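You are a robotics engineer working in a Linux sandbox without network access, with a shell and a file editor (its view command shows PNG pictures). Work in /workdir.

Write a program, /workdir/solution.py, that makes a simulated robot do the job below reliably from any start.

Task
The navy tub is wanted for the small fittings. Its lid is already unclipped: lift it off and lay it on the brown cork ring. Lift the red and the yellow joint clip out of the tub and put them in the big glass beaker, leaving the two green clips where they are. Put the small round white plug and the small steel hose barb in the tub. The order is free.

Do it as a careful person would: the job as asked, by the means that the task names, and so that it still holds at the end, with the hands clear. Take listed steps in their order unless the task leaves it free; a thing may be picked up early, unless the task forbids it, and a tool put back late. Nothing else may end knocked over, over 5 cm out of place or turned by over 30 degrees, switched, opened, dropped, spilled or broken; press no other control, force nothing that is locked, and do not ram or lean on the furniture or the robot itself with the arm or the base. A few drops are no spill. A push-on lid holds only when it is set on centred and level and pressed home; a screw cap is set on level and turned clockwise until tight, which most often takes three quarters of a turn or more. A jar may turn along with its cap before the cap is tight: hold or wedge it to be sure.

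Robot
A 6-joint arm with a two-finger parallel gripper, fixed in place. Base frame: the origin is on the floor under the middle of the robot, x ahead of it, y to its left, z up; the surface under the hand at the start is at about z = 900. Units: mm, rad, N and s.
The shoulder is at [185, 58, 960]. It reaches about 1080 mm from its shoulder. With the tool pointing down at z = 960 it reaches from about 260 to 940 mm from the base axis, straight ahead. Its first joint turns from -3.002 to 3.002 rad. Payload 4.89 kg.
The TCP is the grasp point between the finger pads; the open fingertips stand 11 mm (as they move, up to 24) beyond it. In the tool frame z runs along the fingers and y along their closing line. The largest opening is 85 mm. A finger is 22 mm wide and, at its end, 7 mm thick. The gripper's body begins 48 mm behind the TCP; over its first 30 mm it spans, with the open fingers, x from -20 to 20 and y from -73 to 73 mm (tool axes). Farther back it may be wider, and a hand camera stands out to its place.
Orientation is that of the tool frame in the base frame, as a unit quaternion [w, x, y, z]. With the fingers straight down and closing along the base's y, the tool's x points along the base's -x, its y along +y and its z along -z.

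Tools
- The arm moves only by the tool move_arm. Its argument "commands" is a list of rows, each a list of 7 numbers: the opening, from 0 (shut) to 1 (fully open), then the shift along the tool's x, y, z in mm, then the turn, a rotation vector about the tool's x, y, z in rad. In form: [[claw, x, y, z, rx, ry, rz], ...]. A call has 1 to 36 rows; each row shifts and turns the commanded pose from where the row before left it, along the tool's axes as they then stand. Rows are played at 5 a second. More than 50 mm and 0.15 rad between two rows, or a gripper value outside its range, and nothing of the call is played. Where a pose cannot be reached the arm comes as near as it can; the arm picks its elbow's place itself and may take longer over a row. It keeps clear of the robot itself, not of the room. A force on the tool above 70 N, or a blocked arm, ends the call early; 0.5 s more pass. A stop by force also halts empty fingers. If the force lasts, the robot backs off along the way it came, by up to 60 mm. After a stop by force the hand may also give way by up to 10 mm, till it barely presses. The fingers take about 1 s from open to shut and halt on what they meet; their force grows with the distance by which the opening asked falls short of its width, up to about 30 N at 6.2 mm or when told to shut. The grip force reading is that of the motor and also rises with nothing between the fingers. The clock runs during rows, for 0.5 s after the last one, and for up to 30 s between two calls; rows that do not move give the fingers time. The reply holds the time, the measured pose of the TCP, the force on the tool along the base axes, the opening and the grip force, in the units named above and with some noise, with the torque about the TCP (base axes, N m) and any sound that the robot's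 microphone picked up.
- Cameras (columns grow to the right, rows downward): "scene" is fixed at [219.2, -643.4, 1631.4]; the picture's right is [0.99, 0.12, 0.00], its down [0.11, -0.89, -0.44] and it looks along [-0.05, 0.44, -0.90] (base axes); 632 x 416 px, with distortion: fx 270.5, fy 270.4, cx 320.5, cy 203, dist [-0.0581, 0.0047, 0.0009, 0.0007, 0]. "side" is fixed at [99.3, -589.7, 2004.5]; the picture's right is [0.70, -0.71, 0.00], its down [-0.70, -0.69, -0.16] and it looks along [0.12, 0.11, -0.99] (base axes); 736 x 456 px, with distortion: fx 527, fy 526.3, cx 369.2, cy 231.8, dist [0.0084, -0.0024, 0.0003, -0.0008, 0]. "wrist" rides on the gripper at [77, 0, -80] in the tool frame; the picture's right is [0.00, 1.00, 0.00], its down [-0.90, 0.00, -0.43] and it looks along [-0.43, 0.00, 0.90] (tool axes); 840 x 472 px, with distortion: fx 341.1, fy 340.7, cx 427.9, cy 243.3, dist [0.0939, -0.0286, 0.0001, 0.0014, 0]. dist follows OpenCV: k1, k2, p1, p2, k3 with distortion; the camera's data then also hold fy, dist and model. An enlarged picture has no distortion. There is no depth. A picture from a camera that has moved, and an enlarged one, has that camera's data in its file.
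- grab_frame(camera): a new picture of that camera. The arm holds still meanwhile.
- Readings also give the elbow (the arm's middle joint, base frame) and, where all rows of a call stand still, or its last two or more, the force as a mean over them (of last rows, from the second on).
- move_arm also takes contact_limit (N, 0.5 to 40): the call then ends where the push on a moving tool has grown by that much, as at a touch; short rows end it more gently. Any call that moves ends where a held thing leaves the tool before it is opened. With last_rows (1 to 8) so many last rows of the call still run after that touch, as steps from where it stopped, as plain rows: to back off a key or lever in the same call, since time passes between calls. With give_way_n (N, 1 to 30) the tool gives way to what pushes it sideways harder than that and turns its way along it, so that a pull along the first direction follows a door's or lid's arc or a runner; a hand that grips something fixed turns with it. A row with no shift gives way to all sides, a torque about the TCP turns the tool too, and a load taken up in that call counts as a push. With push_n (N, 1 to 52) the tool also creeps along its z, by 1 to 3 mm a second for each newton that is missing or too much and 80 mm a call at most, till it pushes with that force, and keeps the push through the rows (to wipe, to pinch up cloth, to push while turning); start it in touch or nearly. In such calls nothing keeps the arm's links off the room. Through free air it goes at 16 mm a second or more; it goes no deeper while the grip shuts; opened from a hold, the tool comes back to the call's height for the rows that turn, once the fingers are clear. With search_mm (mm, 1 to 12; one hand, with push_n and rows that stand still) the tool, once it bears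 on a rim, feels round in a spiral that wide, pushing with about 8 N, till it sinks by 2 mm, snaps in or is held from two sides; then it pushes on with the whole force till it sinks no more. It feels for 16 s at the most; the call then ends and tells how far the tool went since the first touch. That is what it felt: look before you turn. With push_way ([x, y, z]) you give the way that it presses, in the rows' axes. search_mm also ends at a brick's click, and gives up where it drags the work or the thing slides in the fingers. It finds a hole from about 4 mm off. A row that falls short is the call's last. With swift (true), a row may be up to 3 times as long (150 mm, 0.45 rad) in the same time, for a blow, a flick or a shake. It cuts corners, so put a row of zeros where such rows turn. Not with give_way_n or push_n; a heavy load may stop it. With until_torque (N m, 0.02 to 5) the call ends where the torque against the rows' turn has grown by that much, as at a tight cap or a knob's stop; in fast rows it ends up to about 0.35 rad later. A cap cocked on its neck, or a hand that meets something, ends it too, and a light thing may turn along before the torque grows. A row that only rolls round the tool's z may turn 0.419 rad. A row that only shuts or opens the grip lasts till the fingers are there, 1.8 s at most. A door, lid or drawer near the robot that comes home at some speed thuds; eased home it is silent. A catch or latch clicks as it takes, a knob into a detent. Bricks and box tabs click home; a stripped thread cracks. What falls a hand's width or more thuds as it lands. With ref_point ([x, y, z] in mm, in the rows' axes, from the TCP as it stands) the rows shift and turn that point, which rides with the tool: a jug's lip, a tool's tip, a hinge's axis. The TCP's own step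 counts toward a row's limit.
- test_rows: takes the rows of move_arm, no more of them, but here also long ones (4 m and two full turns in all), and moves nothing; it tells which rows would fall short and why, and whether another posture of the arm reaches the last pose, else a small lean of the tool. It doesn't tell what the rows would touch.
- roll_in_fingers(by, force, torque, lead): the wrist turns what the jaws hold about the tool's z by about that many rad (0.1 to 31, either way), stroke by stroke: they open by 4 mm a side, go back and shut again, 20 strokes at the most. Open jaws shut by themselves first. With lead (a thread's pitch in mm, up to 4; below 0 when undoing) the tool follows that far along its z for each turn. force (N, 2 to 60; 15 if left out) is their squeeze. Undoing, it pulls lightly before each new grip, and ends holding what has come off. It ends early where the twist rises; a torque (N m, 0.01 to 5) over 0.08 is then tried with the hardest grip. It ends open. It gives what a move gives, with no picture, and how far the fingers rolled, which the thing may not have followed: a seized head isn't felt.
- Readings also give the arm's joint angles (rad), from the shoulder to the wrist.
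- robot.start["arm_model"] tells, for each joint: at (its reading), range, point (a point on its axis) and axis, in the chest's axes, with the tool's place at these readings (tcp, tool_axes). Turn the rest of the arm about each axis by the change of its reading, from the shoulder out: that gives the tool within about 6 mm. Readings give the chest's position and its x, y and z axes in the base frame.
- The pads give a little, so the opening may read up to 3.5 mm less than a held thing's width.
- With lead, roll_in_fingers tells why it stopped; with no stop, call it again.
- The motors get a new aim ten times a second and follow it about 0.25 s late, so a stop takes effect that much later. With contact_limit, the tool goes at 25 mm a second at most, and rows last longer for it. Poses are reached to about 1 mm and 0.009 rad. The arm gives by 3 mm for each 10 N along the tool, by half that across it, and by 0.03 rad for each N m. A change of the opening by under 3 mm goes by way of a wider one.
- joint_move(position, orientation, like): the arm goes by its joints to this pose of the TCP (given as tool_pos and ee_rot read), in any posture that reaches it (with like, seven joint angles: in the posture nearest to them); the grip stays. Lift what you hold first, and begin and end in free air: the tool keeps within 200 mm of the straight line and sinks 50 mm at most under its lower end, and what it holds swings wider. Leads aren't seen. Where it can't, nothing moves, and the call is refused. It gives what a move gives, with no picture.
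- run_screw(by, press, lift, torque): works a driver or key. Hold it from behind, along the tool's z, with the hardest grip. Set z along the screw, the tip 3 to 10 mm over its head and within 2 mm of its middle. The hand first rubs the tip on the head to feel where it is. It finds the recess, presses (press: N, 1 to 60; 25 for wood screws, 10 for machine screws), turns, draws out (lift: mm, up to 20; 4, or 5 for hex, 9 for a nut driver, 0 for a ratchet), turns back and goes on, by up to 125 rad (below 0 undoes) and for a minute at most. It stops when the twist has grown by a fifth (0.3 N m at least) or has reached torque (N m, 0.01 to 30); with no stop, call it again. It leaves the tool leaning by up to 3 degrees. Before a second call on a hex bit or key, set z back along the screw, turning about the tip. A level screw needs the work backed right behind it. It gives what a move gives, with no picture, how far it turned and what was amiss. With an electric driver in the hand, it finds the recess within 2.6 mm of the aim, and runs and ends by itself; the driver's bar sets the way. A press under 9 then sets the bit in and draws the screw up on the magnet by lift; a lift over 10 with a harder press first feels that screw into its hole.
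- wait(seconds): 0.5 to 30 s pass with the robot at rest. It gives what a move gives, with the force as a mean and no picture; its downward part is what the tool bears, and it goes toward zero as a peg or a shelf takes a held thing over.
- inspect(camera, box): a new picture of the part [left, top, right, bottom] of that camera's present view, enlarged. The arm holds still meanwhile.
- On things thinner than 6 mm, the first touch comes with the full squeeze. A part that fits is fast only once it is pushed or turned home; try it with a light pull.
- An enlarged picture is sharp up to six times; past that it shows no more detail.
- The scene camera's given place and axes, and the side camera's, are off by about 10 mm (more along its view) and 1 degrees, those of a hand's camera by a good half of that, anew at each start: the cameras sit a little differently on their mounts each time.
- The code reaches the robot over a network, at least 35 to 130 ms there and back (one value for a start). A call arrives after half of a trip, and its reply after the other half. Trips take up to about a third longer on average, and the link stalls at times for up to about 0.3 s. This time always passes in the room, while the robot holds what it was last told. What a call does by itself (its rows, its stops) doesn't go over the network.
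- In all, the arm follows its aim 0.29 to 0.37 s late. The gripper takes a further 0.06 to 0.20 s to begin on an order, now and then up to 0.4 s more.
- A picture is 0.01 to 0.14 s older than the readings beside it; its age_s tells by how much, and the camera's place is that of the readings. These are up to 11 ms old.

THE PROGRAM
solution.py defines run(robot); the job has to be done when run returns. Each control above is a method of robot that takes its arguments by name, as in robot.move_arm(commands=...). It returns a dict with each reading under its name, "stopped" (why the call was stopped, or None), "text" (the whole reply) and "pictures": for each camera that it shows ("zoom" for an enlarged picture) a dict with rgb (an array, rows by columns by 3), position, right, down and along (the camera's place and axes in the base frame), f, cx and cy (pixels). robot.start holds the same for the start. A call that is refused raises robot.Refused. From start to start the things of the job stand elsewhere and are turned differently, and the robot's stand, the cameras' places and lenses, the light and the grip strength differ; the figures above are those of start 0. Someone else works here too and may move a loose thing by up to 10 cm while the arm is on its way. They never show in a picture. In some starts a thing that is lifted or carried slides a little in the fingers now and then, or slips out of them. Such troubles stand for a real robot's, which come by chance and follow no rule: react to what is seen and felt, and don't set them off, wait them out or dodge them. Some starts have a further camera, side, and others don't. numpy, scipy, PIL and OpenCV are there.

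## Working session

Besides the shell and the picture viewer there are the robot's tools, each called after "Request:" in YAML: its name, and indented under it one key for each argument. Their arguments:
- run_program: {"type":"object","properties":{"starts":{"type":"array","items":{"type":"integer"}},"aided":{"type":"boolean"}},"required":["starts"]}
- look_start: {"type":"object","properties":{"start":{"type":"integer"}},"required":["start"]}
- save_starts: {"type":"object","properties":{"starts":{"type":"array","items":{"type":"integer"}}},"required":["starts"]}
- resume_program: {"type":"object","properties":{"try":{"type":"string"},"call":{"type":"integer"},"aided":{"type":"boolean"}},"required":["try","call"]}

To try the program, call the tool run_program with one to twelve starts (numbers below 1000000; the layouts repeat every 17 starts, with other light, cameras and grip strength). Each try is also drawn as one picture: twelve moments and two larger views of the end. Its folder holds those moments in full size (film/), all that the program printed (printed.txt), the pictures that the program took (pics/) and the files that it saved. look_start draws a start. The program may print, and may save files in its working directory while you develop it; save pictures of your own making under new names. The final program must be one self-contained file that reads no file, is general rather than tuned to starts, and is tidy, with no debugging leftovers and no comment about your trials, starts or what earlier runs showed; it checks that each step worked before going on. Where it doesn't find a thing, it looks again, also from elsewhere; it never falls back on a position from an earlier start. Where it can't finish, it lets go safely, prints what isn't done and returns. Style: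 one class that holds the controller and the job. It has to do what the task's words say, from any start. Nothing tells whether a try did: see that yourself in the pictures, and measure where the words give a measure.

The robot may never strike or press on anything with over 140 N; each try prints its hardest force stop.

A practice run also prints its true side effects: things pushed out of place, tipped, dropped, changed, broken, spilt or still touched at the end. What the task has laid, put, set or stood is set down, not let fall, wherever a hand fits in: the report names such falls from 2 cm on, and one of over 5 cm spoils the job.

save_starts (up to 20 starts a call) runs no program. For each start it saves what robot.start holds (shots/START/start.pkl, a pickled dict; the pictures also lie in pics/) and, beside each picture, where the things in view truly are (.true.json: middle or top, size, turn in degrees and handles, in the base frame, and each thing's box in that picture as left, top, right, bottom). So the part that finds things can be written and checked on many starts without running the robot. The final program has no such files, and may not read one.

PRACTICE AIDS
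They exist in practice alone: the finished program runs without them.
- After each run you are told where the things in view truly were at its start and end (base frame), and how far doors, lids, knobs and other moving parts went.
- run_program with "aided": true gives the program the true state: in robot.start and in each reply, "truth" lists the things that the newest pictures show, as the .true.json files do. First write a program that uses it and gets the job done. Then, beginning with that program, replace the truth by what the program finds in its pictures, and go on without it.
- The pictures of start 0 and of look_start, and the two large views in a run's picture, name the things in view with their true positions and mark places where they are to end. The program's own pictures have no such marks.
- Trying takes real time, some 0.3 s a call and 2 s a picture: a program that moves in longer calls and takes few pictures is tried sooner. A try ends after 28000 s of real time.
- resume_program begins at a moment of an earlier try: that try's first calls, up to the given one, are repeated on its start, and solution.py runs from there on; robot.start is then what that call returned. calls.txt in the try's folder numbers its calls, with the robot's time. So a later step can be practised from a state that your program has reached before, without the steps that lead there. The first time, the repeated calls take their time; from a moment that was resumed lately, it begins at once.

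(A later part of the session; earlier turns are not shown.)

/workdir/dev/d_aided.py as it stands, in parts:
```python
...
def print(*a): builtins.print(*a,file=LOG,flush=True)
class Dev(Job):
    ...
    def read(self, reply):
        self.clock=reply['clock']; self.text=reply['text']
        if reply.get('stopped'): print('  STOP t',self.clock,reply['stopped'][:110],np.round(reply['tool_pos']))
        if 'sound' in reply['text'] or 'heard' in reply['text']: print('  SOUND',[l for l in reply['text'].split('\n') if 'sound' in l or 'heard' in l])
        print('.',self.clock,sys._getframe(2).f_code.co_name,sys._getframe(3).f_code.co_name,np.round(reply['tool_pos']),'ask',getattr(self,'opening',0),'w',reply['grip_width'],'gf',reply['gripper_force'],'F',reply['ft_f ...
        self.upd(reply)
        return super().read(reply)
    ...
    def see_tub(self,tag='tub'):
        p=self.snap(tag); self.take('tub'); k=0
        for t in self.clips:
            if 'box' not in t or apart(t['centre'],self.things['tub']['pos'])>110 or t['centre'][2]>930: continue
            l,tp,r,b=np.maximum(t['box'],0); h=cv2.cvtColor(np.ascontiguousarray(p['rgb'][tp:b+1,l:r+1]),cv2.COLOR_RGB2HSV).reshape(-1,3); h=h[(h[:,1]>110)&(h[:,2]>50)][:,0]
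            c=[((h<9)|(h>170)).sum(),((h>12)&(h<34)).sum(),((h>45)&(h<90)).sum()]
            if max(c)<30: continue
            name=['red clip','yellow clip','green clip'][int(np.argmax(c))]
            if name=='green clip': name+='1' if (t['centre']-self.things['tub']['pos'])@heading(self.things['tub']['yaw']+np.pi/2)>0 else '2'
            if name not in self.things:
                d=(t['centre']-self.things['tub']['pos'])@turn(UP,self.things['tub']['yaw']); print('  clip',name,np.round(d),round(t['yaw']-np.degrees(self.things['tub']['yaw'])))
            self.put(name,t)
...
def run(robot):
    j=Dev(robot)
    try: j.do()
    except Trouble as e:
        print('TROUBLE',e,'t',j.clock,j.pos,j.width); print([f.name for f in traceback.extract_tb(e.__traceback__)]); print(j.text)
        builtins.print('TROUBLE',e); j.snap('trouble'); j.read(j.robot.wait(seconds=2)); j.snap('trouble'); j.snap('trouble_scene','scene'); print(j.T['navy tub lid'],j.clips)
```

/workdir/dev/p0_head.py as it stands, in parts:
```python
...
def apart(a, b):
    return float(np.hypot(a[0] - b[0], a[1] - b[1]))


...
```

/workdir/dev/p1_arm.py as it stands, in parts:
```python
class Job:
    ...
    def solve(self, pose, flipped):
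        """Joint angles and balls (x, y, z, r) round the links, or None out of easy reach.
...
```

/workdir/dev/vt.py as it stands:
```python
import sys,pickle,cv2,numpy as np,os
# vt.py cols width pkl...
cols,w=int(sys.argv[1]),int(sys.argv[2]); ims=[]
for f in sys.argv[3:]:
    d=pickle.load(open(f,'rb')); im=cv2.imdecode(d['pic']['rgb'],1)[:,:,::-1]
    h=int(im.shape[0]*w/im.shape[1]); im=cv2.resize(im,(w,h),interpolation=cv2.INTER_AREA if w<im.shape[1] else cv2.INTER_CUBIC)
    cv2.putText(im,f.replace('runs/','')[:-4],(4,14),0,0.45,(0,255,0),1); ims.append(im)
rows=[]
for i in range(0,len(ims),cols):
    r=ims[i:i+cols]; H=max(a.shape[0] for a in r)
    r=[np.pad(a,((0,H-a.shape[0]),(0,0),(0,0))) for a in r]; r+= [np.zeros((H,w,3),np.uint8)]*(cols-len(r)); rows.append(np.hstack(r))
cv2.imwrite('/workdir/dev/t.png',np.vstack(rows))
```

Request:
run_program:
  starts: [0,1,6,7]
  aided: true

```text
start 0: the program crashed; ended at 55 s after 29 calls; force stops 0; side effects: none; picture: runs/013_start0/film.png
truly, at the start (base frame, mm): navy tub lid middle [597.0, -618.0, 943.0], turned -135.0 degrees; cork ring middle [506.0, -481.0, 915.0], turned -70.0 degrees; big beaker middle [19.0, -651.0, 960.0], turned 29.0 degrees; white blanking plug middle [91.0, -479.0, 910.0], turned -92.0 degrees; navy clip tub middle [613.0, -631.0, 920.0], turned -132.0 degrees; steel hose barb middle [252.0, -423.0, 913.0], turned -101.0 degrees; yellow vent valve middle [713.0, -355.0, 1259.0], turned to 0.0 degrees (shut 0.0, open 90.0); red vacuum valve middle [782.0, -357.0, 1268.0], turned to 0.0 degrees (shut 0.0, open 90.0)
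truly, at the end (base frame, mm): navy tub lid middle [508.0, -483.0, 933.0], turned -135.0 degrees; cork ring middle [506.0, -481.0, 915.0], turned -70.0 degrees; joint clip middle [613.0, -658.0, 913.0], turned 5.0 degrees; big beaker middle [19.0, -651.0, 960.0], turned 29.0 degrees; joint clip middle [615.0, -602.0, 913.0], turned -65.0 degrees; white blanking plug middle [91.0, -479.0, 910.0], turned -92.0 degrees; navy clip tub middle [613.0, -631.0, 920.0], turned -132.0 degrees; steel hose barb middle [252.0, -423.0, 913.0], turned -101.0 degrees; joint clip middle [555.0, -659.0, 913.0], turned 75.0 degrees; joint clip middle [671.0, -604.0, 913.0], turned -135.0 degrees; glass-fibre rope middle [746.0, -714.0, 920.0]; marker pen middle [580.0, -325.0, 909.0], turned -110.0 degrees; controller cord middle [772.0, -951.0, 1111.0]; blue shop towel middle [272.0, -807.0, 900.0], its own corners [[248.0, -657.0, 901.0], [122.0, -793.0, 900.0], [297.0, -956.0, 900.0], [423.0, -821.0, 900.0]], 100% lying open; earth lead middle [672.0, -1014.0, 913.0]; yellow vent valve middle [713.0, -355.0, 1259.0], turned to 0.0 degrees (shut 0.0, open 90.0)
truly, parts that move: yellow vent valve turns from 0 (shut) to 90 (open) degrees: 0 at the start, 0 to 0 on the way, 0 at the end; red vacuum valve turns from 0 (shut) to 90 (open) degrees: 0 at the start, 0 to 0 on the way, 0 at the end; black joint clamp turns from 0 (shut) to 100 (open) degrees: 0 at the start, 0 to 0 on the way, 0 at the end; joint clamp lock screw turns from 0 (shut) to 180 (open) degrees: 0 at the start, 0 to 0 on the way, 0 at the end; hose flange clamp wing nut turns from 0 (shut) to 180 (open) degrees: -0 at the start, -0 to -0 on the way, -0 at the end
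Traceback (most recent call last):
  File "solution.py", line 743, in run
    try: j.do()
         ~~~~^^
  File "solution.py", line 642, in do
    self.pick(name)
    ~~~~~~~~~^^^^^^
  File "solution.py", line 735, in pick
    super().pick(name); print('  picked',name,'t',self.clock,'w',self.width,'hang',round(self.hang,1))
    ~~~~~~~~~~~~^^^^^^
  File "solution.py", line 552, in pick
    seen = self.things[name]["pos"]
           ~~~~~~~~~~~^^^^^^
KeyError: 'red clip'

start 1: the program crashed; ended at 59 s after 29 calls; force stops 0; side effects: none; picture: runs/013_start1/film.png
truly, at the start (base frame, mm): navy tub lid middle [561.0, -582.0, 943.0], turned -135.0 degrees; cork ring middle [463.0, -418.0, 915.0], turned 54.0 degrees; big beaker middle [133.0, -523.0, 960.0], turned -43.0 degrees; white blanking plug middle [371.0, -243.0, 910.0], turned 172.0 degrees; navy clip tub middle [578.0, -596.0, 920.0], turned -132.0 degrees; steel hose barb middle [270.0, -409.0, 913.0], turned 71.0 degrees; receiving flask middle [229.0, -856.0, 1059.0], turned -135.0 degrees; blue shop towel middle [237.0, -771.0, 900.0], its own corners [[212.0, -622.0, 901.0], [86.0, -757.0, 900.0], [262.0, -921.0, 900.0], [388.0, -786.0, 900.0]], 100% lying open
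truly, at the end (base frame, mm): navy tub lid middle [467.0, -423.0, 933.0], turned -137.0 degrees; cork ring middle [463.0, -418.0, 915.0], turned 54.0 degrees; joint clip middle [578.0, -622.0, 913.0], turned 5.0 degrees; big beaker middle [133.0, -523.0, 960.0], turned -43.0 degrees; joint clip middle [580.0, -567.0, 913.0], turned -65.0 degrees; white blanking plug middle [371.0, -243.0, 910.0], turned 172.0 degrees; navy clip tub middle [578.0, -596.0, 920.0], turned -132.0 degrees; steel hose barb middle [270.0, -409.0, 913.0], turned 71.0 degrees; joint clip middle [519.0, -624.0, 913.0], turned 75.0 degrees; joint clip middle [636.0, -569.0, 913.0], turned -135.0 degrees; glass-fibre rope middle [711.0, -678.0, 920.0]; marker pen middle [545.0, -290.0, 909.0], turned -110.0 degrees; blue shop towel middle [237.0, -771.0, 900.0], its own corners [[212.0, -622.0, 901.0], [86.0, -757.0, 900.0], [262.0, -921.0, 900.0], [388.0, -786.0, 900.0]], 100% lying open; earth lead middle [637.0, -978.0, 913.0]; yellow vent valve middle [677.0, -320.0, 1259.0], turned to 0.0 degrees (shut 0.0, open 90.0); receiving flask middle [229.0, -856.0, 1059.0], turned -135.0 degrees
truly, parts that move: yellow vent valve turns from 0 (shut) to 90 (open) degrees: 0 at the start, 0 to 0 on the way, 0 at the end; red vacuum valve turns from 0 (shut) to 90 (open) degrees: 0 at the start, 0 to 0 on the way, 0 at the end
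Traceback (most recent call last):
  File "solution.py", line 743, in run
    try: j.do()
         ~~~~^^
  File "solution.py", line 642, in do
    self.pick(name)
    ~~~~~~~~~^^^^^^
  File "solution.py", line 735, in pick
    super().pick(name); print('  picked',name,'t',self.clock,'w',self.width,'hang',round(self.hang,1))
    ~~~~~~~~~~~~^^^^^^
  File "solution.py", line 552, in pick
    seen = self.things[name]["pos"]
           ~~~~~~~~~~~^^^^^^
KeyError: 'red clip'

start 6: the program crashed; ended at 55 s after 29 calls; force stops 0; side effects: none; picture: runs/013_start6/film.png
truly, at the start (base frame, mm): navy tub lid middle [597.0, -618.0, 943.0], turned -135.0 degrees; cork ring middle [504.0, -514.0, 915.0], turned 45.0 degrees; big beaker middle [287.0, -518.0, 960.0], turned 80.0 degrees; white blanking plug middle [351.0, -421.0, 910.0], turned 23.0 degrees; navy clip tub middle [613.0, -631.0, 920.0], turned -132.0 degrees; steel hose barb middle [417.0, -284.0, 913.0], turned 48.0 degrees; yellow vent valve middle [713.0, -355.0, 1259.0], turned to 0.0 degrees (shut 0.0, open 90.0); red vacuum valve middle [782.0, -357.0, 1268.0], turned to 0.0 degrees (shut 0.0, open 90.0); marker pen middle [580.0, -325.0, 909.0], turned -110.0 degrees
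truly, at the end (base frame, mm): navy tub lid middle [497.0, -511.0, 933.0], turned -136.0 degrees; cork ring middle [504.0, -514.0, 915.0], turned 45.0 degrees; joint clip middle [613.0, -657.0, 913.0], turned 5.0 degrees; big beaker middle [287.0, -518.0, 960.0], turned 80.0 degrees; joint clip middle [615.0, -602.0, 913.0], turned -65.0 degrees; white blanking plug middle [351.0, -421.0, 910.0], turned 23.0 degrees; navy clip tub middle [614.0, -631.0, 920.0], turned -132.0 degrees; steel hose barb middle [417.0, -284.0, 913.0], turned 48.0 degrees; joint clip middle [555.0, -659.0, 913.0], turned 75.0 degrees; joint clip middle [671.0, -604.0, 913.0], turned -135.0 degrees; glass-fibre rope middle [746.0, -714.0, 920.0]; marker pen middle [580.0, -325.0, 909.0], turned -110.0 degrees; controller cord middle [772.0, -951.0, 1111.0]; blue shop towel middle [272.0, -807.0, 900.0], its own corners [[248.0, -657.0, 901.0], [122.0, -793.0, 900.0], [297.0, -956.0, 900.0], [423.0, -821.0, 900.0]], 100% lying open; earth lead middle [672.0, -1014.0, 913.0]; yellow vent valve middle [713.0, -355.0, 1259.0], turned to 0.0 degrees (shut 0.0, open 90.0)
truly, parts that move: yellow vent valve turns from 0 (shut) to 90 (open) degrees: 0 at the start, 0 to 0 on the way, 0 at the end; red vacuum valve turns from 0 (shut) to 90 (open) degrees: 0 at the start, 0 to 0 on the way, 0 at the end; black joint clamp turns from 0 (shut) to 100 (open) degrees: 0 at the start, 0 to 0 on the way, 0 at the end; joint clamp lock screw turns from 0 (shut) to 180 (open) degrees: 0 at the start, 0 to 0 on the way, 0 at the end; hose flange clamp wing nut turns from 0 (shut) to 180 (open) degrees: -0 at the start, -0 to -0 on the way, -0 at the end
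Traceback (most recent call last):
  File "solution.py", line 743, in run
    try: j.do()
         ~~~~^^
  File "solution.py", line 642, in do
    self.pick(name)
    ~~~~~~~~~^^^^^^
  File "solution.py", line 735, in pick
    super().pick(name); print('  picked',name,'t',self.clock,'w',self.width,'hang',round(self.hang,1))
    ~~~~~~~~~~~~^^^^^^
  File "solution.py", line 552, in pick
    seen = self.things[name]["pos"]
           ~~~~~~~~~~~^^^^^^
KeyError: 'red clip'

start 7: the program crashed; ended at 28 s after 15 calls; force stops 0; side effects: navy tub/cap is still touched; picture: runs/013_start7/film.png
truly, at the start (base frame, mm): navy tub lid middle [597.0, -618.0, 943.0], turned -135.0 degrees; cork ring middle [309.0, -433.0, 915.0], turned -20.0 degrees; big beaker middle [-1.0, -597.0, 960.0], turned -90.0 degrees; white blanking plug middle [405.0, -332.0, 910.0], turned 24.0 degrees; navy clip tub middle [613.0, -631.0, 920.0], turned -132.0 degrees; steel hose barb middle [443.0, -356.0, 913.0], turned -51.0 degrees; yellow vent valve middle [713.0, -355.0, 1259.0], turned to 0.0 degrees (shut 0.0, open 90.0)
truly, at the end (base frame, mm): navy tub lid middle [596.0, -618.0, 1002.0], turned -135.0 degrees; cork ring middle [309.0, -433.0, 915.0], turned -20.0 degrees; joint clip middle [613.0, -658.0, 913.0], turned 5.0 degrees; big beaker middle [-1.0, -597.0, 960.0], turned -90.0 degrees; joint clip middle [615.0, -602.0, 913.0], turned -65.0 degrees; white blanking plug middle [405.0, -332.0, 910.0], turned 24.0 degrees; navy clip tub middle [613.0, -631.0, 920.0], turned -132.0 degrees; steel hose barb middle [443.0, -356.0, 913.0], turned -51.0 degrees; joint clip middle [555.0, -659.0, 913.0], turned 75.0 degrees; joint clip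 middle [671.0, -604.0, 913.0], turned -135.0 degrees; marker pen middle [580.0, -325.0, 909.0], turned -110.0 degrees; glass-fibre rope middle [746.0, -714.0, 920.0]; yellow vent valve middle [713.0, -355.0, 1259.0], turned to 0.0 degrees (shut 0.0, open 90.0); blue shop towel middle [272.0, -807.0, 900.0], its own corners [[248.0, -657.0, 901.0], [122.0, -793.0, 900.0], [297.0, -956.0, 900.0], [423.0, -821.0, 900.0]], 100% lying open; used paper wipe middle [758.0, -249.0, 911.0], its own corners [[812.0, -234.0, 900.0], [813.0, -257.0, 914.0], [707.0, -260.0, 927.0], [704.0, -240.0, 900.0]], 34% lying open; red vacuum valve middle [782.0, -357.0, 1268.0], turned to 0.0 degrees (shut 0.0, open 90.0)
truly, parts that move: yellow vent valve turns from 0 (shut) to 90 (open) degrees: 0 at the start, 0 to 0 on the way, 0 at the end; red vacuum valve turns from 0 (shut) to 90 (open) degrees: 0 at the start, 0 to 0 on the way, 0 at the end; black joint clamp turns from 0 (shut) to 100 (open) degrees: 0 at the start, 0 to 0 on the way, 0 at the end; joint clamp lock screw turns from 0 (shut) to 180 (open) degrees: 0 at the start, 0 to 0 on the way, 0 at the end; hose flange clamp wing nut turns from 0 (shut) to 180 (open) degrees: -0 at the start, -0 to -0 on the way, -0 at the end
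Traceback (most recent call last):
  File "solution.py", line 743, in run
    try: j.do()
         ~~~~^^
  File "solution.py", line 634, in do
    self.lay_lid(*self.lift_lid())
    ~~~~~~~~~~~~^^^^^^^^^^^^^^^^^^
  File "solution.py", line 507, in lay_lid
    middle, facing, pitch = self.plan_laying(hold, yaw)
                            ~~~~~~~~~~~~~~~~^^^^^^^^^^^
  File "solution.py", line 729, in plan_laying
    r=super().plan_laying(hold,present); print('  lay plan',np.round(r[0]-self.things['ring']['pos']),round(np.degrees(r[1]-present)),round(np.degrees(r[2]))); return r
  File "solution.py", line 430, in plan_laying
    if min(gap, 16) - cost > best[0] and self.reachable(poses[0], poses[6]):
                                         ~~~~~~~~~~~~~~^^^^^^^^^^^^^^^^^^^^
  File "solution.py", line 440, in reachable
    joints, links = self.solve(pose, True)
    ^^^^^^^^^^^^^
TypeError: cannot unpack non-iterable NoneType object
```

```bash
cd /workdir && cut -c1-220 runs/013_start0/log.txt; ls runs/013_start0; python3 dev/vt.py 3 560 runs/013_start0/v*.pkl
```

```text
. 0.0 run <module> [ 344. -297. 1304.] ask 0 w 85.1 gf 0.1 F [0.7, -1.1, -0.2]
. 2.1 move travel [ 402. -165. 1231.] ask 85.1 w 85.1 gf 0.0 F [0.6, -0.6, -0.4]
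. 4.7 move travel [ 320. -367. 1189.] ask 85.1 w 85.1 gf 0.1 F [-0.2, -0.2, -0.3]
. 7.2 move travel [ 131. -423. 1180.] ask 85.1 w 85.1 gf 0.0 F [0.4, -0.4, 0.2]
. 9.0 grip grip [ 131. -423. 1180.] ask 26.0 w 26.7 gf 0.0 F [0.4, 0.3, -0.9]
. 11.3 move travel [ 285. -354. 1200.] ask 26.0 w 26.7 gf 0.2 F [-0.5, -0.1, -0.3]
. 15.2 take_posture lift_lid [ 360. -471. 1175.] ask 26.0 w 26.7 gf 0.0 F [-0.3, -0.1, -0.3]
  lift plan [-30.     0.42   1.  ] 23
. 17.9 move travel [ 494. -575. 1038.] ask 26.0 w 26.7 gf 0.2 F [0.2, -0.2, 0.9]
. 19.8 move lift_lid [ 494. -575.  990.] ask 26.0 w 26.7 gf 0.1 F [0.0, -0.2, -0.5]
. 22.8 feel lift_lid [ 516. -584.  950.] ask 26.0 w 26.7 gf 0.0 F [0.3, -0.2, 0.3]
. 24.9 move lift_lid [ 515. -583.  950.] ask 15 w 15.2 gf 0.3 F [-0.5, -0.1, 0.5]
. 27.6 move lift_lid [ 514. -581. 1008.] ask 0 w 5.7 gf 27.8 F [0.1, 0.2, -0.8]
  lay plan [ 0.  0. 30.] 0 29
. 30.8 move travel [ 425. -446. 1027.] ask 0 w 5.7 gf 28.3 F [-1.4, -0.3, 0.4]
  held lid {'name': 'navy tub lid', 'centre': [506.0, -481.0, 1007.0], 'size': [211.0, 156.0, 6.0], 'yaw': -135.0, 'tilt': 14, 'foot_top_z': [986.0, 1029.0]} 5.7
. 32.9 move lay_lid [ 427. -447.  984.] ask 0 w 5.7 gf 27.8 F [0.5, 0.5, -1.2]
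. 34.6 feel lay_lid [ 426. -447.  966.] ask 0 w 5.7 gf 28.8 F [1.4, 0.0, -0.6]
. 36.7 move lay_lid [ 425. -447.  956.] ask 16 w 16.2 gf 0.2 F [-0.8, -0.1, -0.2]
. 38.8 move lay_lid [ 425. -448.  941.] ask 24 w 24.1 gf 0.0 F [-0.1, -0.4, 0.2]
. 40.7 move lay_lid [ 403. -439.  940.] ask 24 w 24.1 gf 0.0 F [0.4, -0.3, 0.2]
. 42.8 move lay_lid [ 398. -438. 1031.] ask 24 w 24.1 gf 0.0 F [-0.4, 0.0, 0.1]
. 45.1 move travel [ 362. -469. 1175.] ask 24 w 24.1 gf 0.0 F [-0.5, -0.7, 0.9]
. 49.1 take_posture do [ 286. -355. 1200.] ask 24 w 24.1 gf 0.1 F [0.2, -0.5, -0.5]
. 51.7 move travel [ 464. -440. 1099.] ask 85.0 w 85.2 gf 0.1 F [-0.4, -0.4, 0.0]
  LAID {'name': 'navy tub lid', 'centre': [508.0, -483.0, 933.0], 'size': [211.0, 156.0, 6.0], 'yaw': -135.0, 'tilt': 0, 'foot_top_z': [930.0, 936.0]} [ 506. -481.  900.]
. 55.2 move travel [ 603. -640.  999.] ask 85.0 w 85.2 gf 0.0 F [0.0, 0.4, 0.5]
calls.txt
film
film.png
log.txt
pics
printed.txt
solution.py
v00_survey.pkl
v01_survey.pkl
v02_survey.pkl
v03_lid.pkl
v04_ring.pkl
v05_laid.pkl
v06_tub.pkl
```

View /workdir/dev/t.png

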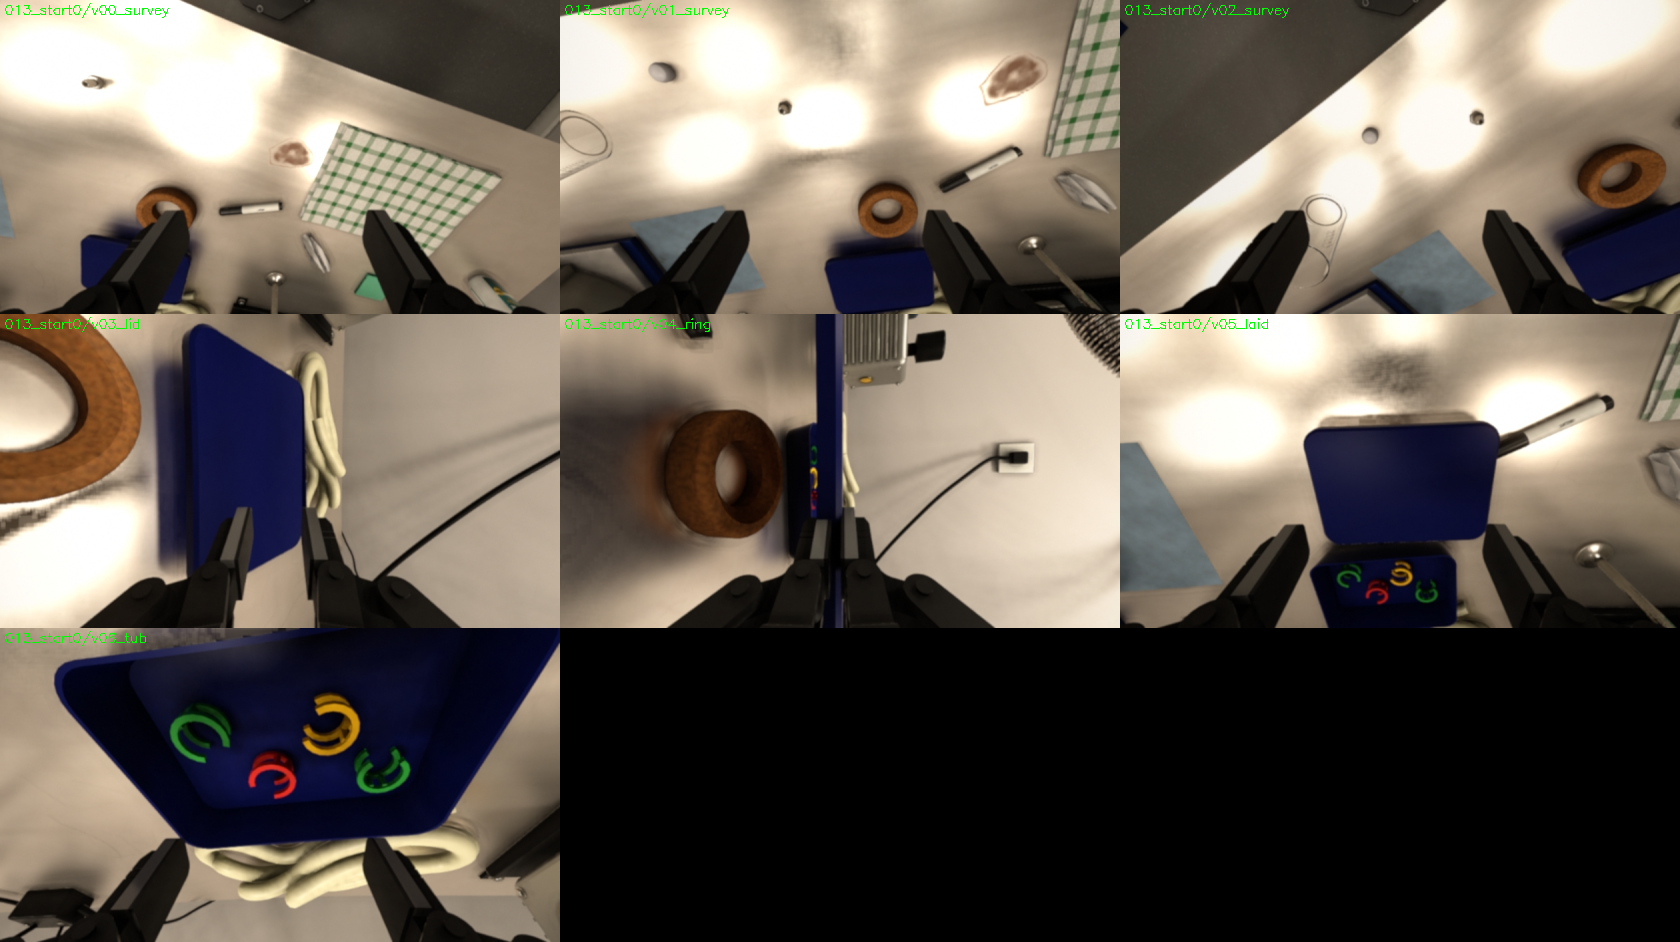

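```bash
cd /workdir && python3 - <<'E'
import pickle
d=pickle.load(open('runs/013_start0/v06_tub.pkl','rb'))
for t in d['truth']: print(t)
print({k:v for k,v in d['pic'].items() if k!='rgb'})
E
```

```text
{'name': 'navy tub lid', 'centre': [508.0, -483.0, 933.0], 'size': [211.0, 156.0, 6.0], 'yaw': -135.0, 'tilt': 0, 'foot_top_z': [930.0, 936.0]}
{'name': 'cork ring', 'centre': [506.0, -481.0, 915.0], 'size': [112.0, 112.0, 30.0], 'yaw': -70.0, 'tilt': 0, 'foot_top_z': [900.0, 930.0]}
{'name': 'joint clip', 'centre': [613.0, -658.0, 913.0], 'size': [32.0, 30.0, 18.0], 'yaw': 5.0, 'tilt': 0, 'foot_top_z': [904.0, 922.0]}
{'name': 'big beaker', 'centre': [19.0, -651.0, 960.0], 'size': [94.0, 89.0, 120.0], 'yaw': 29.0, 'tilt': 0, 'foot_top_z': [900.0, 1020.0]}
{'name': 'joint clip', 'centre': [615.0, -602.0, 913.0], 'size': [32.0, 30.0, 18.0], 'yaw': -65.0, 'tilt': 0, 'foot_top_z': [904.0, 922.0]}
{'name': 'white blanking plug', 'centre': [91.0, -479.0, 910.0], 'size': [27.0, 27.0, 20.0], 'yaw': -92.0, 'tilt': 0, 'foot_top_z': [900.0, 920.0]}
{'name': 'navy clip tub', 'centre': [613.0, -631.0, 920.0], 'size': [207.0, 152.0, 40.0], 'yaw': -132.0, 'tilt': 0, 'foot_top_z': [900.0, 940.0]}
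{'name': 'steel hose barb', 'centre': [252.0, -423.0, 913.0], 'size': [21.0, 18.0, 26.0], 'yaw': -101.0, 'tilt': 0, 'foot_top_z': [900.0, 926.0]}
{'name': 'joint clip', 'centre': [555.0, -659.0, 913.0], 'size': [32.0, 30.0, 18.0], 'yaw': 75.0, 'tilt': 0, 'foot_top_z': [904.0, 922.0]}
{'name': 'joint clip', 'centre': [671.0, -604.0, 913.0], 'size': [32.0, 30.0, 18.0], 'yaw': -135.0, 'tilt': 0, 'foot_top_z': [904.0, 922.0]}
{'name': 'glass-fibre rope', 'centre': [746.0, -714.0, 920.0], 'corners': [[722.0, -827.0, 915.0], [862.0, -633.0, 910.0], [753.0, -588.0, 910.0], [622.0, -791.0, 911.0]], 'top_z': 954.0}
{'name': 'marker pen', 'centre': [580.0, -325.0, 909.0], 'size': [135.0, 20.0, 18.0], 'yaw': -110.0, 'tilt': 0, 'foot_top_z': [900.0, 918.0]}
{'name': 'controller cord', 'centre': [772.0, -951.0, 1111.0], 'corners': [[944.0, -863.0, 1321.0], [944.0, -863.0, 1321.0], [559.0, -1052.0, 920.0], [559.0, -1052.0, 920.0]], 'top_z': 1340.0}
{'name': 'blue shop towel', 'centre': [272.0, -807.0, 900.0], 'corners': [[297.0, -956.0, 900.0], [423.0, -821.0, 900.0], [248.0, -657.0, 901.0], [122.0, -793.0, 900.0]], 'top_z': 901.0, 'own_corners': [[248.0, -657.0, 901.0], [122.0, -793.0, 900.0], [297.0, -956.0, 900.0], [423.0, -821.0, 900.0]], 'lies_open': 1.0}
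{'name': 'earth lead', 'centre': [672.0, -1014.0, 913.0], 'corners': [[758.0, -973.0, 814.0], [755.0, -970.0, 850.0], [551.0, -1067.0, 942.0], [551.0, -1067.0, 942.0]], 'top_z': 998.0}
{'name': 'yellow vent valve', 'centre': [713.0, -355.0, 1259.0], 'handles': [[701.0, -366.0, 1260.0]], 'moves': 'turns', 'axis': [0.0, 0.0, 1.0], 'pivot': [723.0, -344.0, 1247.0], 'now': 0.0, 'shut_open': [0.0, 90.0]}
{'position': array([ 538.4, -563.7, 1048.1]), 'right': array([ 0.7653,  0.6437, -0.0034]), 'down': array([ 0.4525, -0.5341,  0.7141]), 'along': array([ 0.4579, -0.5481, -0.6999]), 'f': 341.1, 'cx': 427.9, 'cy': 243.3, 'fy': 340.7, 'dist': array([ 0.0939, -0.0286,  0.0001,  0.0014,  0.    ]), 'model': 'radial', 'age_s': 0.027}
```

```bash
cd /workdir && python3 - <<'E'
s=open('dev/d_aided.py').read()
old=s[s.index("            if 'box' not in t or"):s.index("            c=[((h<9)")]
new="""            if apart(t['centre'],self.things['tub']['pos'])>110 or t['centre'][2]>930: continue
            d=np.array(t['centre'])-p['position']; z=d@p['along']; u=int(p['cx']+p['f']*(d@p['right'])/z); v=int(p['cy']+p['f']*(d@p['down'])/z); k=int(18*p['f']/z)
            if not (0<u<840 and 0<v<472): continue
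            h=cv2.cvtColor(np.ascontiguousarray(p['rgb'][max(v-k,0):v+k,max(u-k,0):u+k]),cv2.COLOR_RGB2HSV).reshape(-1,3); h=h[(h[:,1]>110)&(h[:,2]>50)][:,0]
"""
s=s.replace(old,new)
s=s.replace("""    except Trouble as e:
""","""    except Exception as e:
        print(traceback.format_exc()[-600:])
""")
open('dev/d_aided.py','w').write(s)
s=open('dev/p3_job.py').read()
s=s.replace("""            joints, links = self.solve(pose, True)
""","""            arm = self.solve(pose, True)
            if arm is None:
                return False
            joints, links = arm
""")
open('dev/p3_job.py','w').write(s)
E
cat dev/p0_head.py dev/p1_arm.py dev/p3_job.py dev/d_aided.py > solution.py
```

```text
(no output)
```

Request:
run_program:
  starts: [0,7,3]
  aided: true

```text
start 0: the program ran to its end; ended at 172 s after 92 calls; force stops 0; side effects: none; picture: runs/014_start0/film.png
truly, at the start (base frame, mm): navy tub lid middle [597.0, -618.0, 943.0], turned -135.0 degrees; cork ring middle [506.0, -481.0, 915.0], turned -70.0 degrees; big beaker middle [19.0, -651.0, 960.0], turned 29.0 degrees; white blanking plug middle [91.0, -479.0, 910.0], turned -92.0 degrees; navy clip tub middle [613.0, -631.0, 920.0], turned -132.0 degrees; steel hose barb middle [252.0, -423.0, 913.0], turned -101.0 degrees; yellow vent valve middle [713.0, -355.0, 1259.0], turned to 0.0 degrees (shut 0.0, open 90.0); red vacuum valve middle [782.0, -357.0, 1268.0], turned to 0.0 degrees (shut 0.0, open 90.0)
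truly, at the end (base frame, mm): navy tub lid middle [508.0, -484.0, 933.0], turned -135.0 degrees; cork ring middle [506.0, -481.0, 915.0], turned -70.0 degrees; joint clip middle [28.0, -632.0, 913.0], turned -18.0 degrees; big beaker middle [19.0, -651.0, 960.0], turned 29.0 degrees; joint clip middle [-1.0, -650.0, 913.0], turned 99.0 degrees; white blanking plug middle [607.0, -612.0, 914.0], turned -54.0 degrees; navy clip tub middle [614.0, -632.0, 920.0], turned -132.0 degrees; steel hose barb middle [616.0, -676.0, 917.0], turned -103.0 degrees; marker pen middle [580.0, -325.0, 909.0], turned -110.0 degrees; yellow vent valve middle [713.0, -355.0, 1259.0], turned to 0.0 degrees (shut 0.0, open 90.0)
truly, parts that move: yellow vent valve turns from 0 (shut) to 90 (open) degrees: 0 at the start, 0 to 0 on the way, 0 at the end; red vacuum valve turns from 0 (shut) to 90 (open) degrees: 0 at the start, 0 to 0 on the way, 0 at the end; black joint clamp turns from 0 (shut) to 100 (open) degrees: 0 at the start, 0 to 0 on the way, 0 at the end; joint clamp lock screw turns from 0 (shut) to 180 (open) degrees: 0 at the start, 0 to 0 on the way, 0 at the end; hose flange clamp wing nut turns from 0 (shut) to 180 (open) degrees: -0 at the start, -0 to -0 on the way, -0 at the end; stirrer dial turns from 0 (shut) to 270 (open) degrees: 0 at the start, 0 to 0 on the way, 0 at the end; small flange clamp wing nut turns from 0 (shut) to 180 (open) degrees: -0 at the start, -0 to -0 on the way, -0 at the end

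start 7: the program ran to its end; ended at 178 s after 92 calls; force stops 0; side effects: none; picture: runs/014_start7/film.png
truly, at the start (base frame, mm): navy tub lid middle [597.0, -618.0, 943.0], turned -135.0 degrees; cork ring middle [309.0, -433.0, 915.0], turned -20.0 degrees; big beaker middle [-1.0, -597.0, 960.0], turned -90.0 degrees; white blanking plug middle [405.0, -332.0, 910.0], turned 24.0 degrees; navy clip tub middle [613.0, -631.0, 920.0], turned -132.0 degrees; steel hose barb middle [443.0, -356.0, 913.0], turned -51.0 degrees; yellow vent valve middle [713.0, -355.0, 1259.0], turned to 0.0 degrees (shut 0.0, open 90.0)
truly, at the end (base frame, mm): navy tub lid middle [308.0, -435.0, 933.0], turned 154.0 degrees; cork ring middle [309.0, -433.0, 915.0], turned -20.0 degrees; joint clip middle [-21.0, -612.0, 913.0], turned -105.0 degrees; big beaker middle [-1.0, -597.0, 960.0], turned -90.0 degrees; joint clip middle [-8.0, -583.0, 913.0], turned 140.0 degrees; white blanking plug middle [615.0, -635.0, 914.0], turned 21.0 degrees; navy clip tub middle [613.0, -631.0, 920.0], turned -132.0 degrees; steel hose barb middle [621.0, -584.0, 917.0], turned -43.0 degrees; marker pen middle [580.0, -325.0, 909.0], turned -110.0 degrees; yellow vent valve middle [713.0, -355.0, 1259.0], turned to 0.0 degrees (shut 0.0, open 90.0)
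truly, parts that move: yellow vent valve turns from 0 (shut) to 90 (open) degrees: 0 at the start, 0 to 0 on the way, 0 at the end; red vacuum valve turns from 0 (shut) to 90 (open) degrees: 0 at the start, 0 to 0 on the way, 0 at the end; black joint clamp turns from 0 (shut) to 100 (open) degrees: 0 at the start, 0 to 0 on the way, 0 at the end; joint clamp lock screw turns from 0 (shut) to 180 (open) degrees: 0 at the start, 0 to 0 on the way, 0 at the end; hose flange clamp wing nut turns from 0 (shut) to 180 (open) degrees: -0 at the start, -0 to -0 on the way, -0 at the end; stirrer dial turns from 0 (shut) to 270 (open) degrees: 0 at the start, 0 to 0 on the way, 0 at the end; mantle heat switch turns from 0 (shut) to 24 (open) degrees: -0 at the start, -0 to -0 on the way, -0 at the end; pump switch turns from 0 (shut) to 24 (open) degrees: -0 at the start, -0 to -0 on the way, -0 at the end

start 3: the program ran to its end; ended at 99 s after 55 calls; force stops 0; side effects: none; picture: runs/014_start3/film.png
truly, at the start (base frame, mm): navy tub lid middle [561.0, -653.0, 943.0], turned -135.0 degrees; cork ring middle [333.0, -641.0, 915.0], turned 18.0 degrees; big beaker middle [128.0, -538.0, 960.0], turned -33.0 degrees; white blanking plug middle [221.0, -292.0, 910.0], turned -75.0 degrees; navy clip tub middle [578.0, -667.0, 920.0], turned -132.0 degrees; steel hose barb middle [396.0, -386.0, 913.0], turned -44.0 degrees; yellow vent valve middle [677.0, -390.0, 1259.0], turned to 0.0 degrees (shut 0.0, open 90.0); red vacuum valve middle [747.0, -393.0, 1268.0], turned to 0.0 degrees (shut 0.0, open 90.0); marker pen middle [545.0, -361.0, 909.0], turned -110.0 degrees; lab towel middle [649.0, -84.0, 903.0], its own corners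 [[451.0, -121.0, 901.0], [455.0, -123.0, 903.0], [459.0, -118.0, 904.0], [463.0, -114.0, 906.0]], 27% lying open; used paper wipe middle [723.0, -285.0, 911.0], its own corners [[777.0, -269.0, 900.0], [778.0, -292.0, 914.0], [672.0, -295.0, 927.0], [668.0, -275.0, 900.0]], 34% lying open
truly, at the end (base frame, mm): navy tub lid middle [338.0, -649.0, 933.0], turned -150.0 degrees; cork ring middle [333.0, -641.0, 915.0], turned 18.0 degrees; joint clip middle [128.0, -520.0, 916.0], turned -18.0 degrees; big beaker middle [128.0, -538.0, 960.0], turned -33.0 degrees; joint clip middle [557.0, -675.0, 913.0], turned -62.0 degrees; white blanking plug middle [221.0, -292.0, 910.0], turned -75.0 degrees; navy clip tub middle [578.0, -667.0, 920.0], turned -132.0 degrees; steel hose barb middle [396.0, -386.0, 913.0], turned -44.0 degrees; joint clip middle [636.0, -640.0, 913.0], turned -135.0 degrees; joint clip middle [520.0, -695.0, 913.0], turned 75.0 degrees; glass-fibre rope middle [711.0, -749.0, 920.0]; marker pen middle [545.0, -361.0, 909.0], turned -110.0 degrees; yellow vent valve middle [677.0, -390.0, 1259.0], turned to 0.0 degrees (shut 0.0, open 90.0); used paper wipe middle [723.0, -285.0, 911.0], its own corners [[777.0, -269.0, 900.0], [778.0, -292.0, 914.0], [672.0, -295.0, 927.0], [668.0, -275.0, 900.0]], 34% lying open; red vacuum valve middle [747.0, -393.0, 1268.0], turned to 0.0 degrees (shut 0.0, open 90.0); controller cord middle [736.0, -986.0, 1111.0]
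truly, parts that move: yellow vent valve turns from 0 (shut) to 90 (open) degrees: 0 at the start, 0 to 0 on the way, 0 at the end; red vacuum valve turns from 0 (shut) to 90 (open) degrees: 0 at the start, 0 to 0 on the way, 0 at the end; black joint clamp turns from 0 (shut) to 100 (open) degrees: 0 at the start, 0 to 0 on the way, 0 at the end; joint clamp lock screw turns from 0 (shut) to 180 (open) degrees: 0 at the start, 0 to 0 on the way, 0 at the end; hose flange clamp wing nut turns from 0 (shut) to 180 (open) degrees: -0 at the start, -0 to -0 on the way, -0 at the end; stirrer dial turns from 0 (shut) to 270 (open) degrees: 0 at the start, 0 to 0 on the way, 0 at the end
TROUBLE the yellow clip is not in the fingers
```

```bash
cd /workdir && grep -v '^\. ' runs/014_start3/log.txt | cut -c1-200 | head -20; grep '^\. ' runs/014_start3/log.txt | tail -22 | cut -c1-150; grep -v '^\. ' runs/014_start7/log.txt | cut -c1-200; python3 dev/vt.py 4 420 runs/014_start7/v*.pkl
```

```text
  lift plan [ 0.   -0.21  1.  ] 23
  lay plan [ 0.  0. 30.] -15 29
  held lid {'name': 'navy tub lid', 'centre': [337.0, -648.0, 1003.0], 'size': [211.0, 156.0, 6.0], 'yaw': -150.0, 'tilt': 14, 'foot_top_z': [981.0, 1025.0]} 5.8
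  MOVED lid t 52.9 [ 333. -641.  930.] -> [ 338. -649.  930.] tcp [ 305. -588. 1100.]
  LAID {'name': 'navy tub lid', 'centre': [338.0, -649.0, 933.0], 'size': [211.0, 156.0, 6.0], 'yaw': -150.0, 'tilt': 0, 'foot_top_z': [930.0, 936.0]} [ 333. -641.  900.]
  clip red clip [ 17. -19.  13.] 47
  clip yellow clip [-18.  23.  13.] -23
  clip green clip2 [-26. -60.  13.] 117
  clip green clip1 [25. 59. 13.] -93
  STOP t 63.1 stopped in row 9: the force on the tool changed by as much as was asked; the commanded pose now lies on the ro [ 573. -686.  933.]
  picked red clip t 66.5 w 33.2 hang 29.4
  release at [ 127.3 -539.7 1004.7] w 32.1
Traceback (most recent call last):
  File "solution.py", line 748, in run
    try: j.do()
         ~~~~^^
  File "solution.py", line 645, in do
    self.pick(name)
    ~~~~~~~~~^^^^^^
  File "solution.py", line 740, in pick
. 46.2 move travel [ 331. -489. 1176.] ask 24 w 23.9 gf 0.2 F [0.7, -0.7, -0.6]
. 50.2 take_posture do [ 263. -368. 1200.] ask 24 w 23.9 gf 0.1 F [0.6, 0.0, -0.4]
. 52.9 move travel [ 305. -588. 1100.] ask 85.0 w 85.5 gf 0.1 F [0.1, 0.1, -0.5]
. 55.9 move travel [ 568. -677.  999.] ask 85.0 w 85.5 gf 0.0 F [0.3, 0.2, 0.0]
. 58.4 move travel [ 572. -685.  992.] ask 60 w 60.4 gf 0.0 F [0.6, -0.2, 0.1]
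. 60.2 move pick [ 572. -685.  978.] ask 41 w 40.9 gf 0.0 F [0.2, -1.0, -0.4]
. 63.1 feel pick [ 573. -686.  933.] ask 41 w 40.9 gf 0.1 F [0.4, -0.4, 1.2]
. 64.4 grip grip [ 573. -686.  933.] ask 0.0 w 33.5 gf 29.8 F [0.5, 0.0, 1.0]
. 66.5 move pick [ 572. -686.  991.] ask 0.0 w 33.2 gf 29.7 F [0.1, 0.4, -0.1]
. 71.4 move travel [ 127. -539. 1084.] ask 0.0 w 32.1 gf 29.7 F [0.5, -0.1, 0.1]
. 73.2 move put_in_beaker [ 127. -539. 1058.] ask 0.0 w 32.1 gf 29.4 F [-0.1, 0.0, -0.1]
. 76.1 feel put_in_beaker [ 127. -540. 1005.] ask 0.0 w 32.1 gf 29.3 F [0.2, 0.2, 0.5]
. 77.2 grip grip [ 127. -540. 1005.] ask 38.1 w 37.8 gf 0.1 F [-0.1, -0.6, 0.8]
. 78.3 put_in_beaker do [ 127. -540. 1005.] ask 38.1 w 37.8 gf 0.1 F [0.0, -0.1, -0.2]
. 81.0 move put_in_beaker [ 128. -539. 1084.] ask 38.1 w 37.8 gf 0.2 F [0.3, 0.1, 0.9]
. 84.9 move travel [ 569. -678.  999.] ask 85.0 w 84.8 gf 0.0 F [0.2, 0.2, -0.1]
. 88.1 move travel [ 578. -634.  991.] ask 60 w 60.1 gf 0.0 F [-0.4, 0.0, -0.4]
. 90.0 move pick [ 577. -634.  977.] ask 52 w 51.9 gf 0.0 F [0.5, 0.4, 0.4]
. 92.5 feel pick [ 576. -634.  934.] ask 52 w 51.9 gf 0.1 F [-0.4, 0.3, -0.5]
. 94.2 grip grip [ 576. -634.  934.] ask 0.0 w 0.1 gf 23.3 F [0.3, -0.1, -0.7]
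. 96.3 move pick [ 576. -634.  991.] ask 0.0 w 0.1 gf 23.2 F [0.0, 0.5, 0.1]
. 99.0 <module> _run_code [ 576. -634.  991.] ask 0.0 w 0.1 gf 23.5 F [0.4, -1.2, 1.5]
  lift plan [ 0. -0.  1.] 23
  lay plan [ 0.  0. 30.] -70 29
  held lid {'name': 'navy tub lid', 'centre': [309.0, -433.0, 1006.0], 'size': [211.0, 156.0, 6.0], 'yaw': 154.0, 'tilt': 14, 'foot_top_z': [984.0, 1028.0]} 5.6
  LAID {'name': 'navy tub lid', 'centre': [308.0, -435.0, 933.0], 'size': [211.0, 156.0, 6.0], 'yaw': 154.0, 'tilt': 0, 'foot_top_z': [930.0, 936.0]} [ 309. -433.  900.]
  clip red clip [ 17. -19.  13.] 47
  clip yellow clip [-18.  23.  13.] -23
  clip green clip2 [-24. -60.  13.] 117
  clip green clip1 [25. 59. 13.] -93
  picked red clip t 69.0 w 31.9 hang 29.8
  release at [  -1.6 -595.4 1006.2] w 31.9
  picked yellow clip t 101.3 w 32.0 hang 29.8
  release at [  -1.3 -597.5 1003.8] w 31.1
  picked plug t 131.9 w 26.2 hang 26.2
  STOP t 141.5 stopped in row 12: the force on the tool changed by as much as was asked; the commanded pose now lies on the r [ 612. -631.  930.]
  release at [ 612.2 -631.1  930.2] w 26.2
  picked barb t 159.4 w 17.9 hang 27.7
  STOP t 169.9 stopped in row 12: the force on the tool changed by as much as was asked; the commanded pose now lies on the r [ 619. -581.  934.]
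  release at [ 618.6 -581.4  933.6] w 17.9
```

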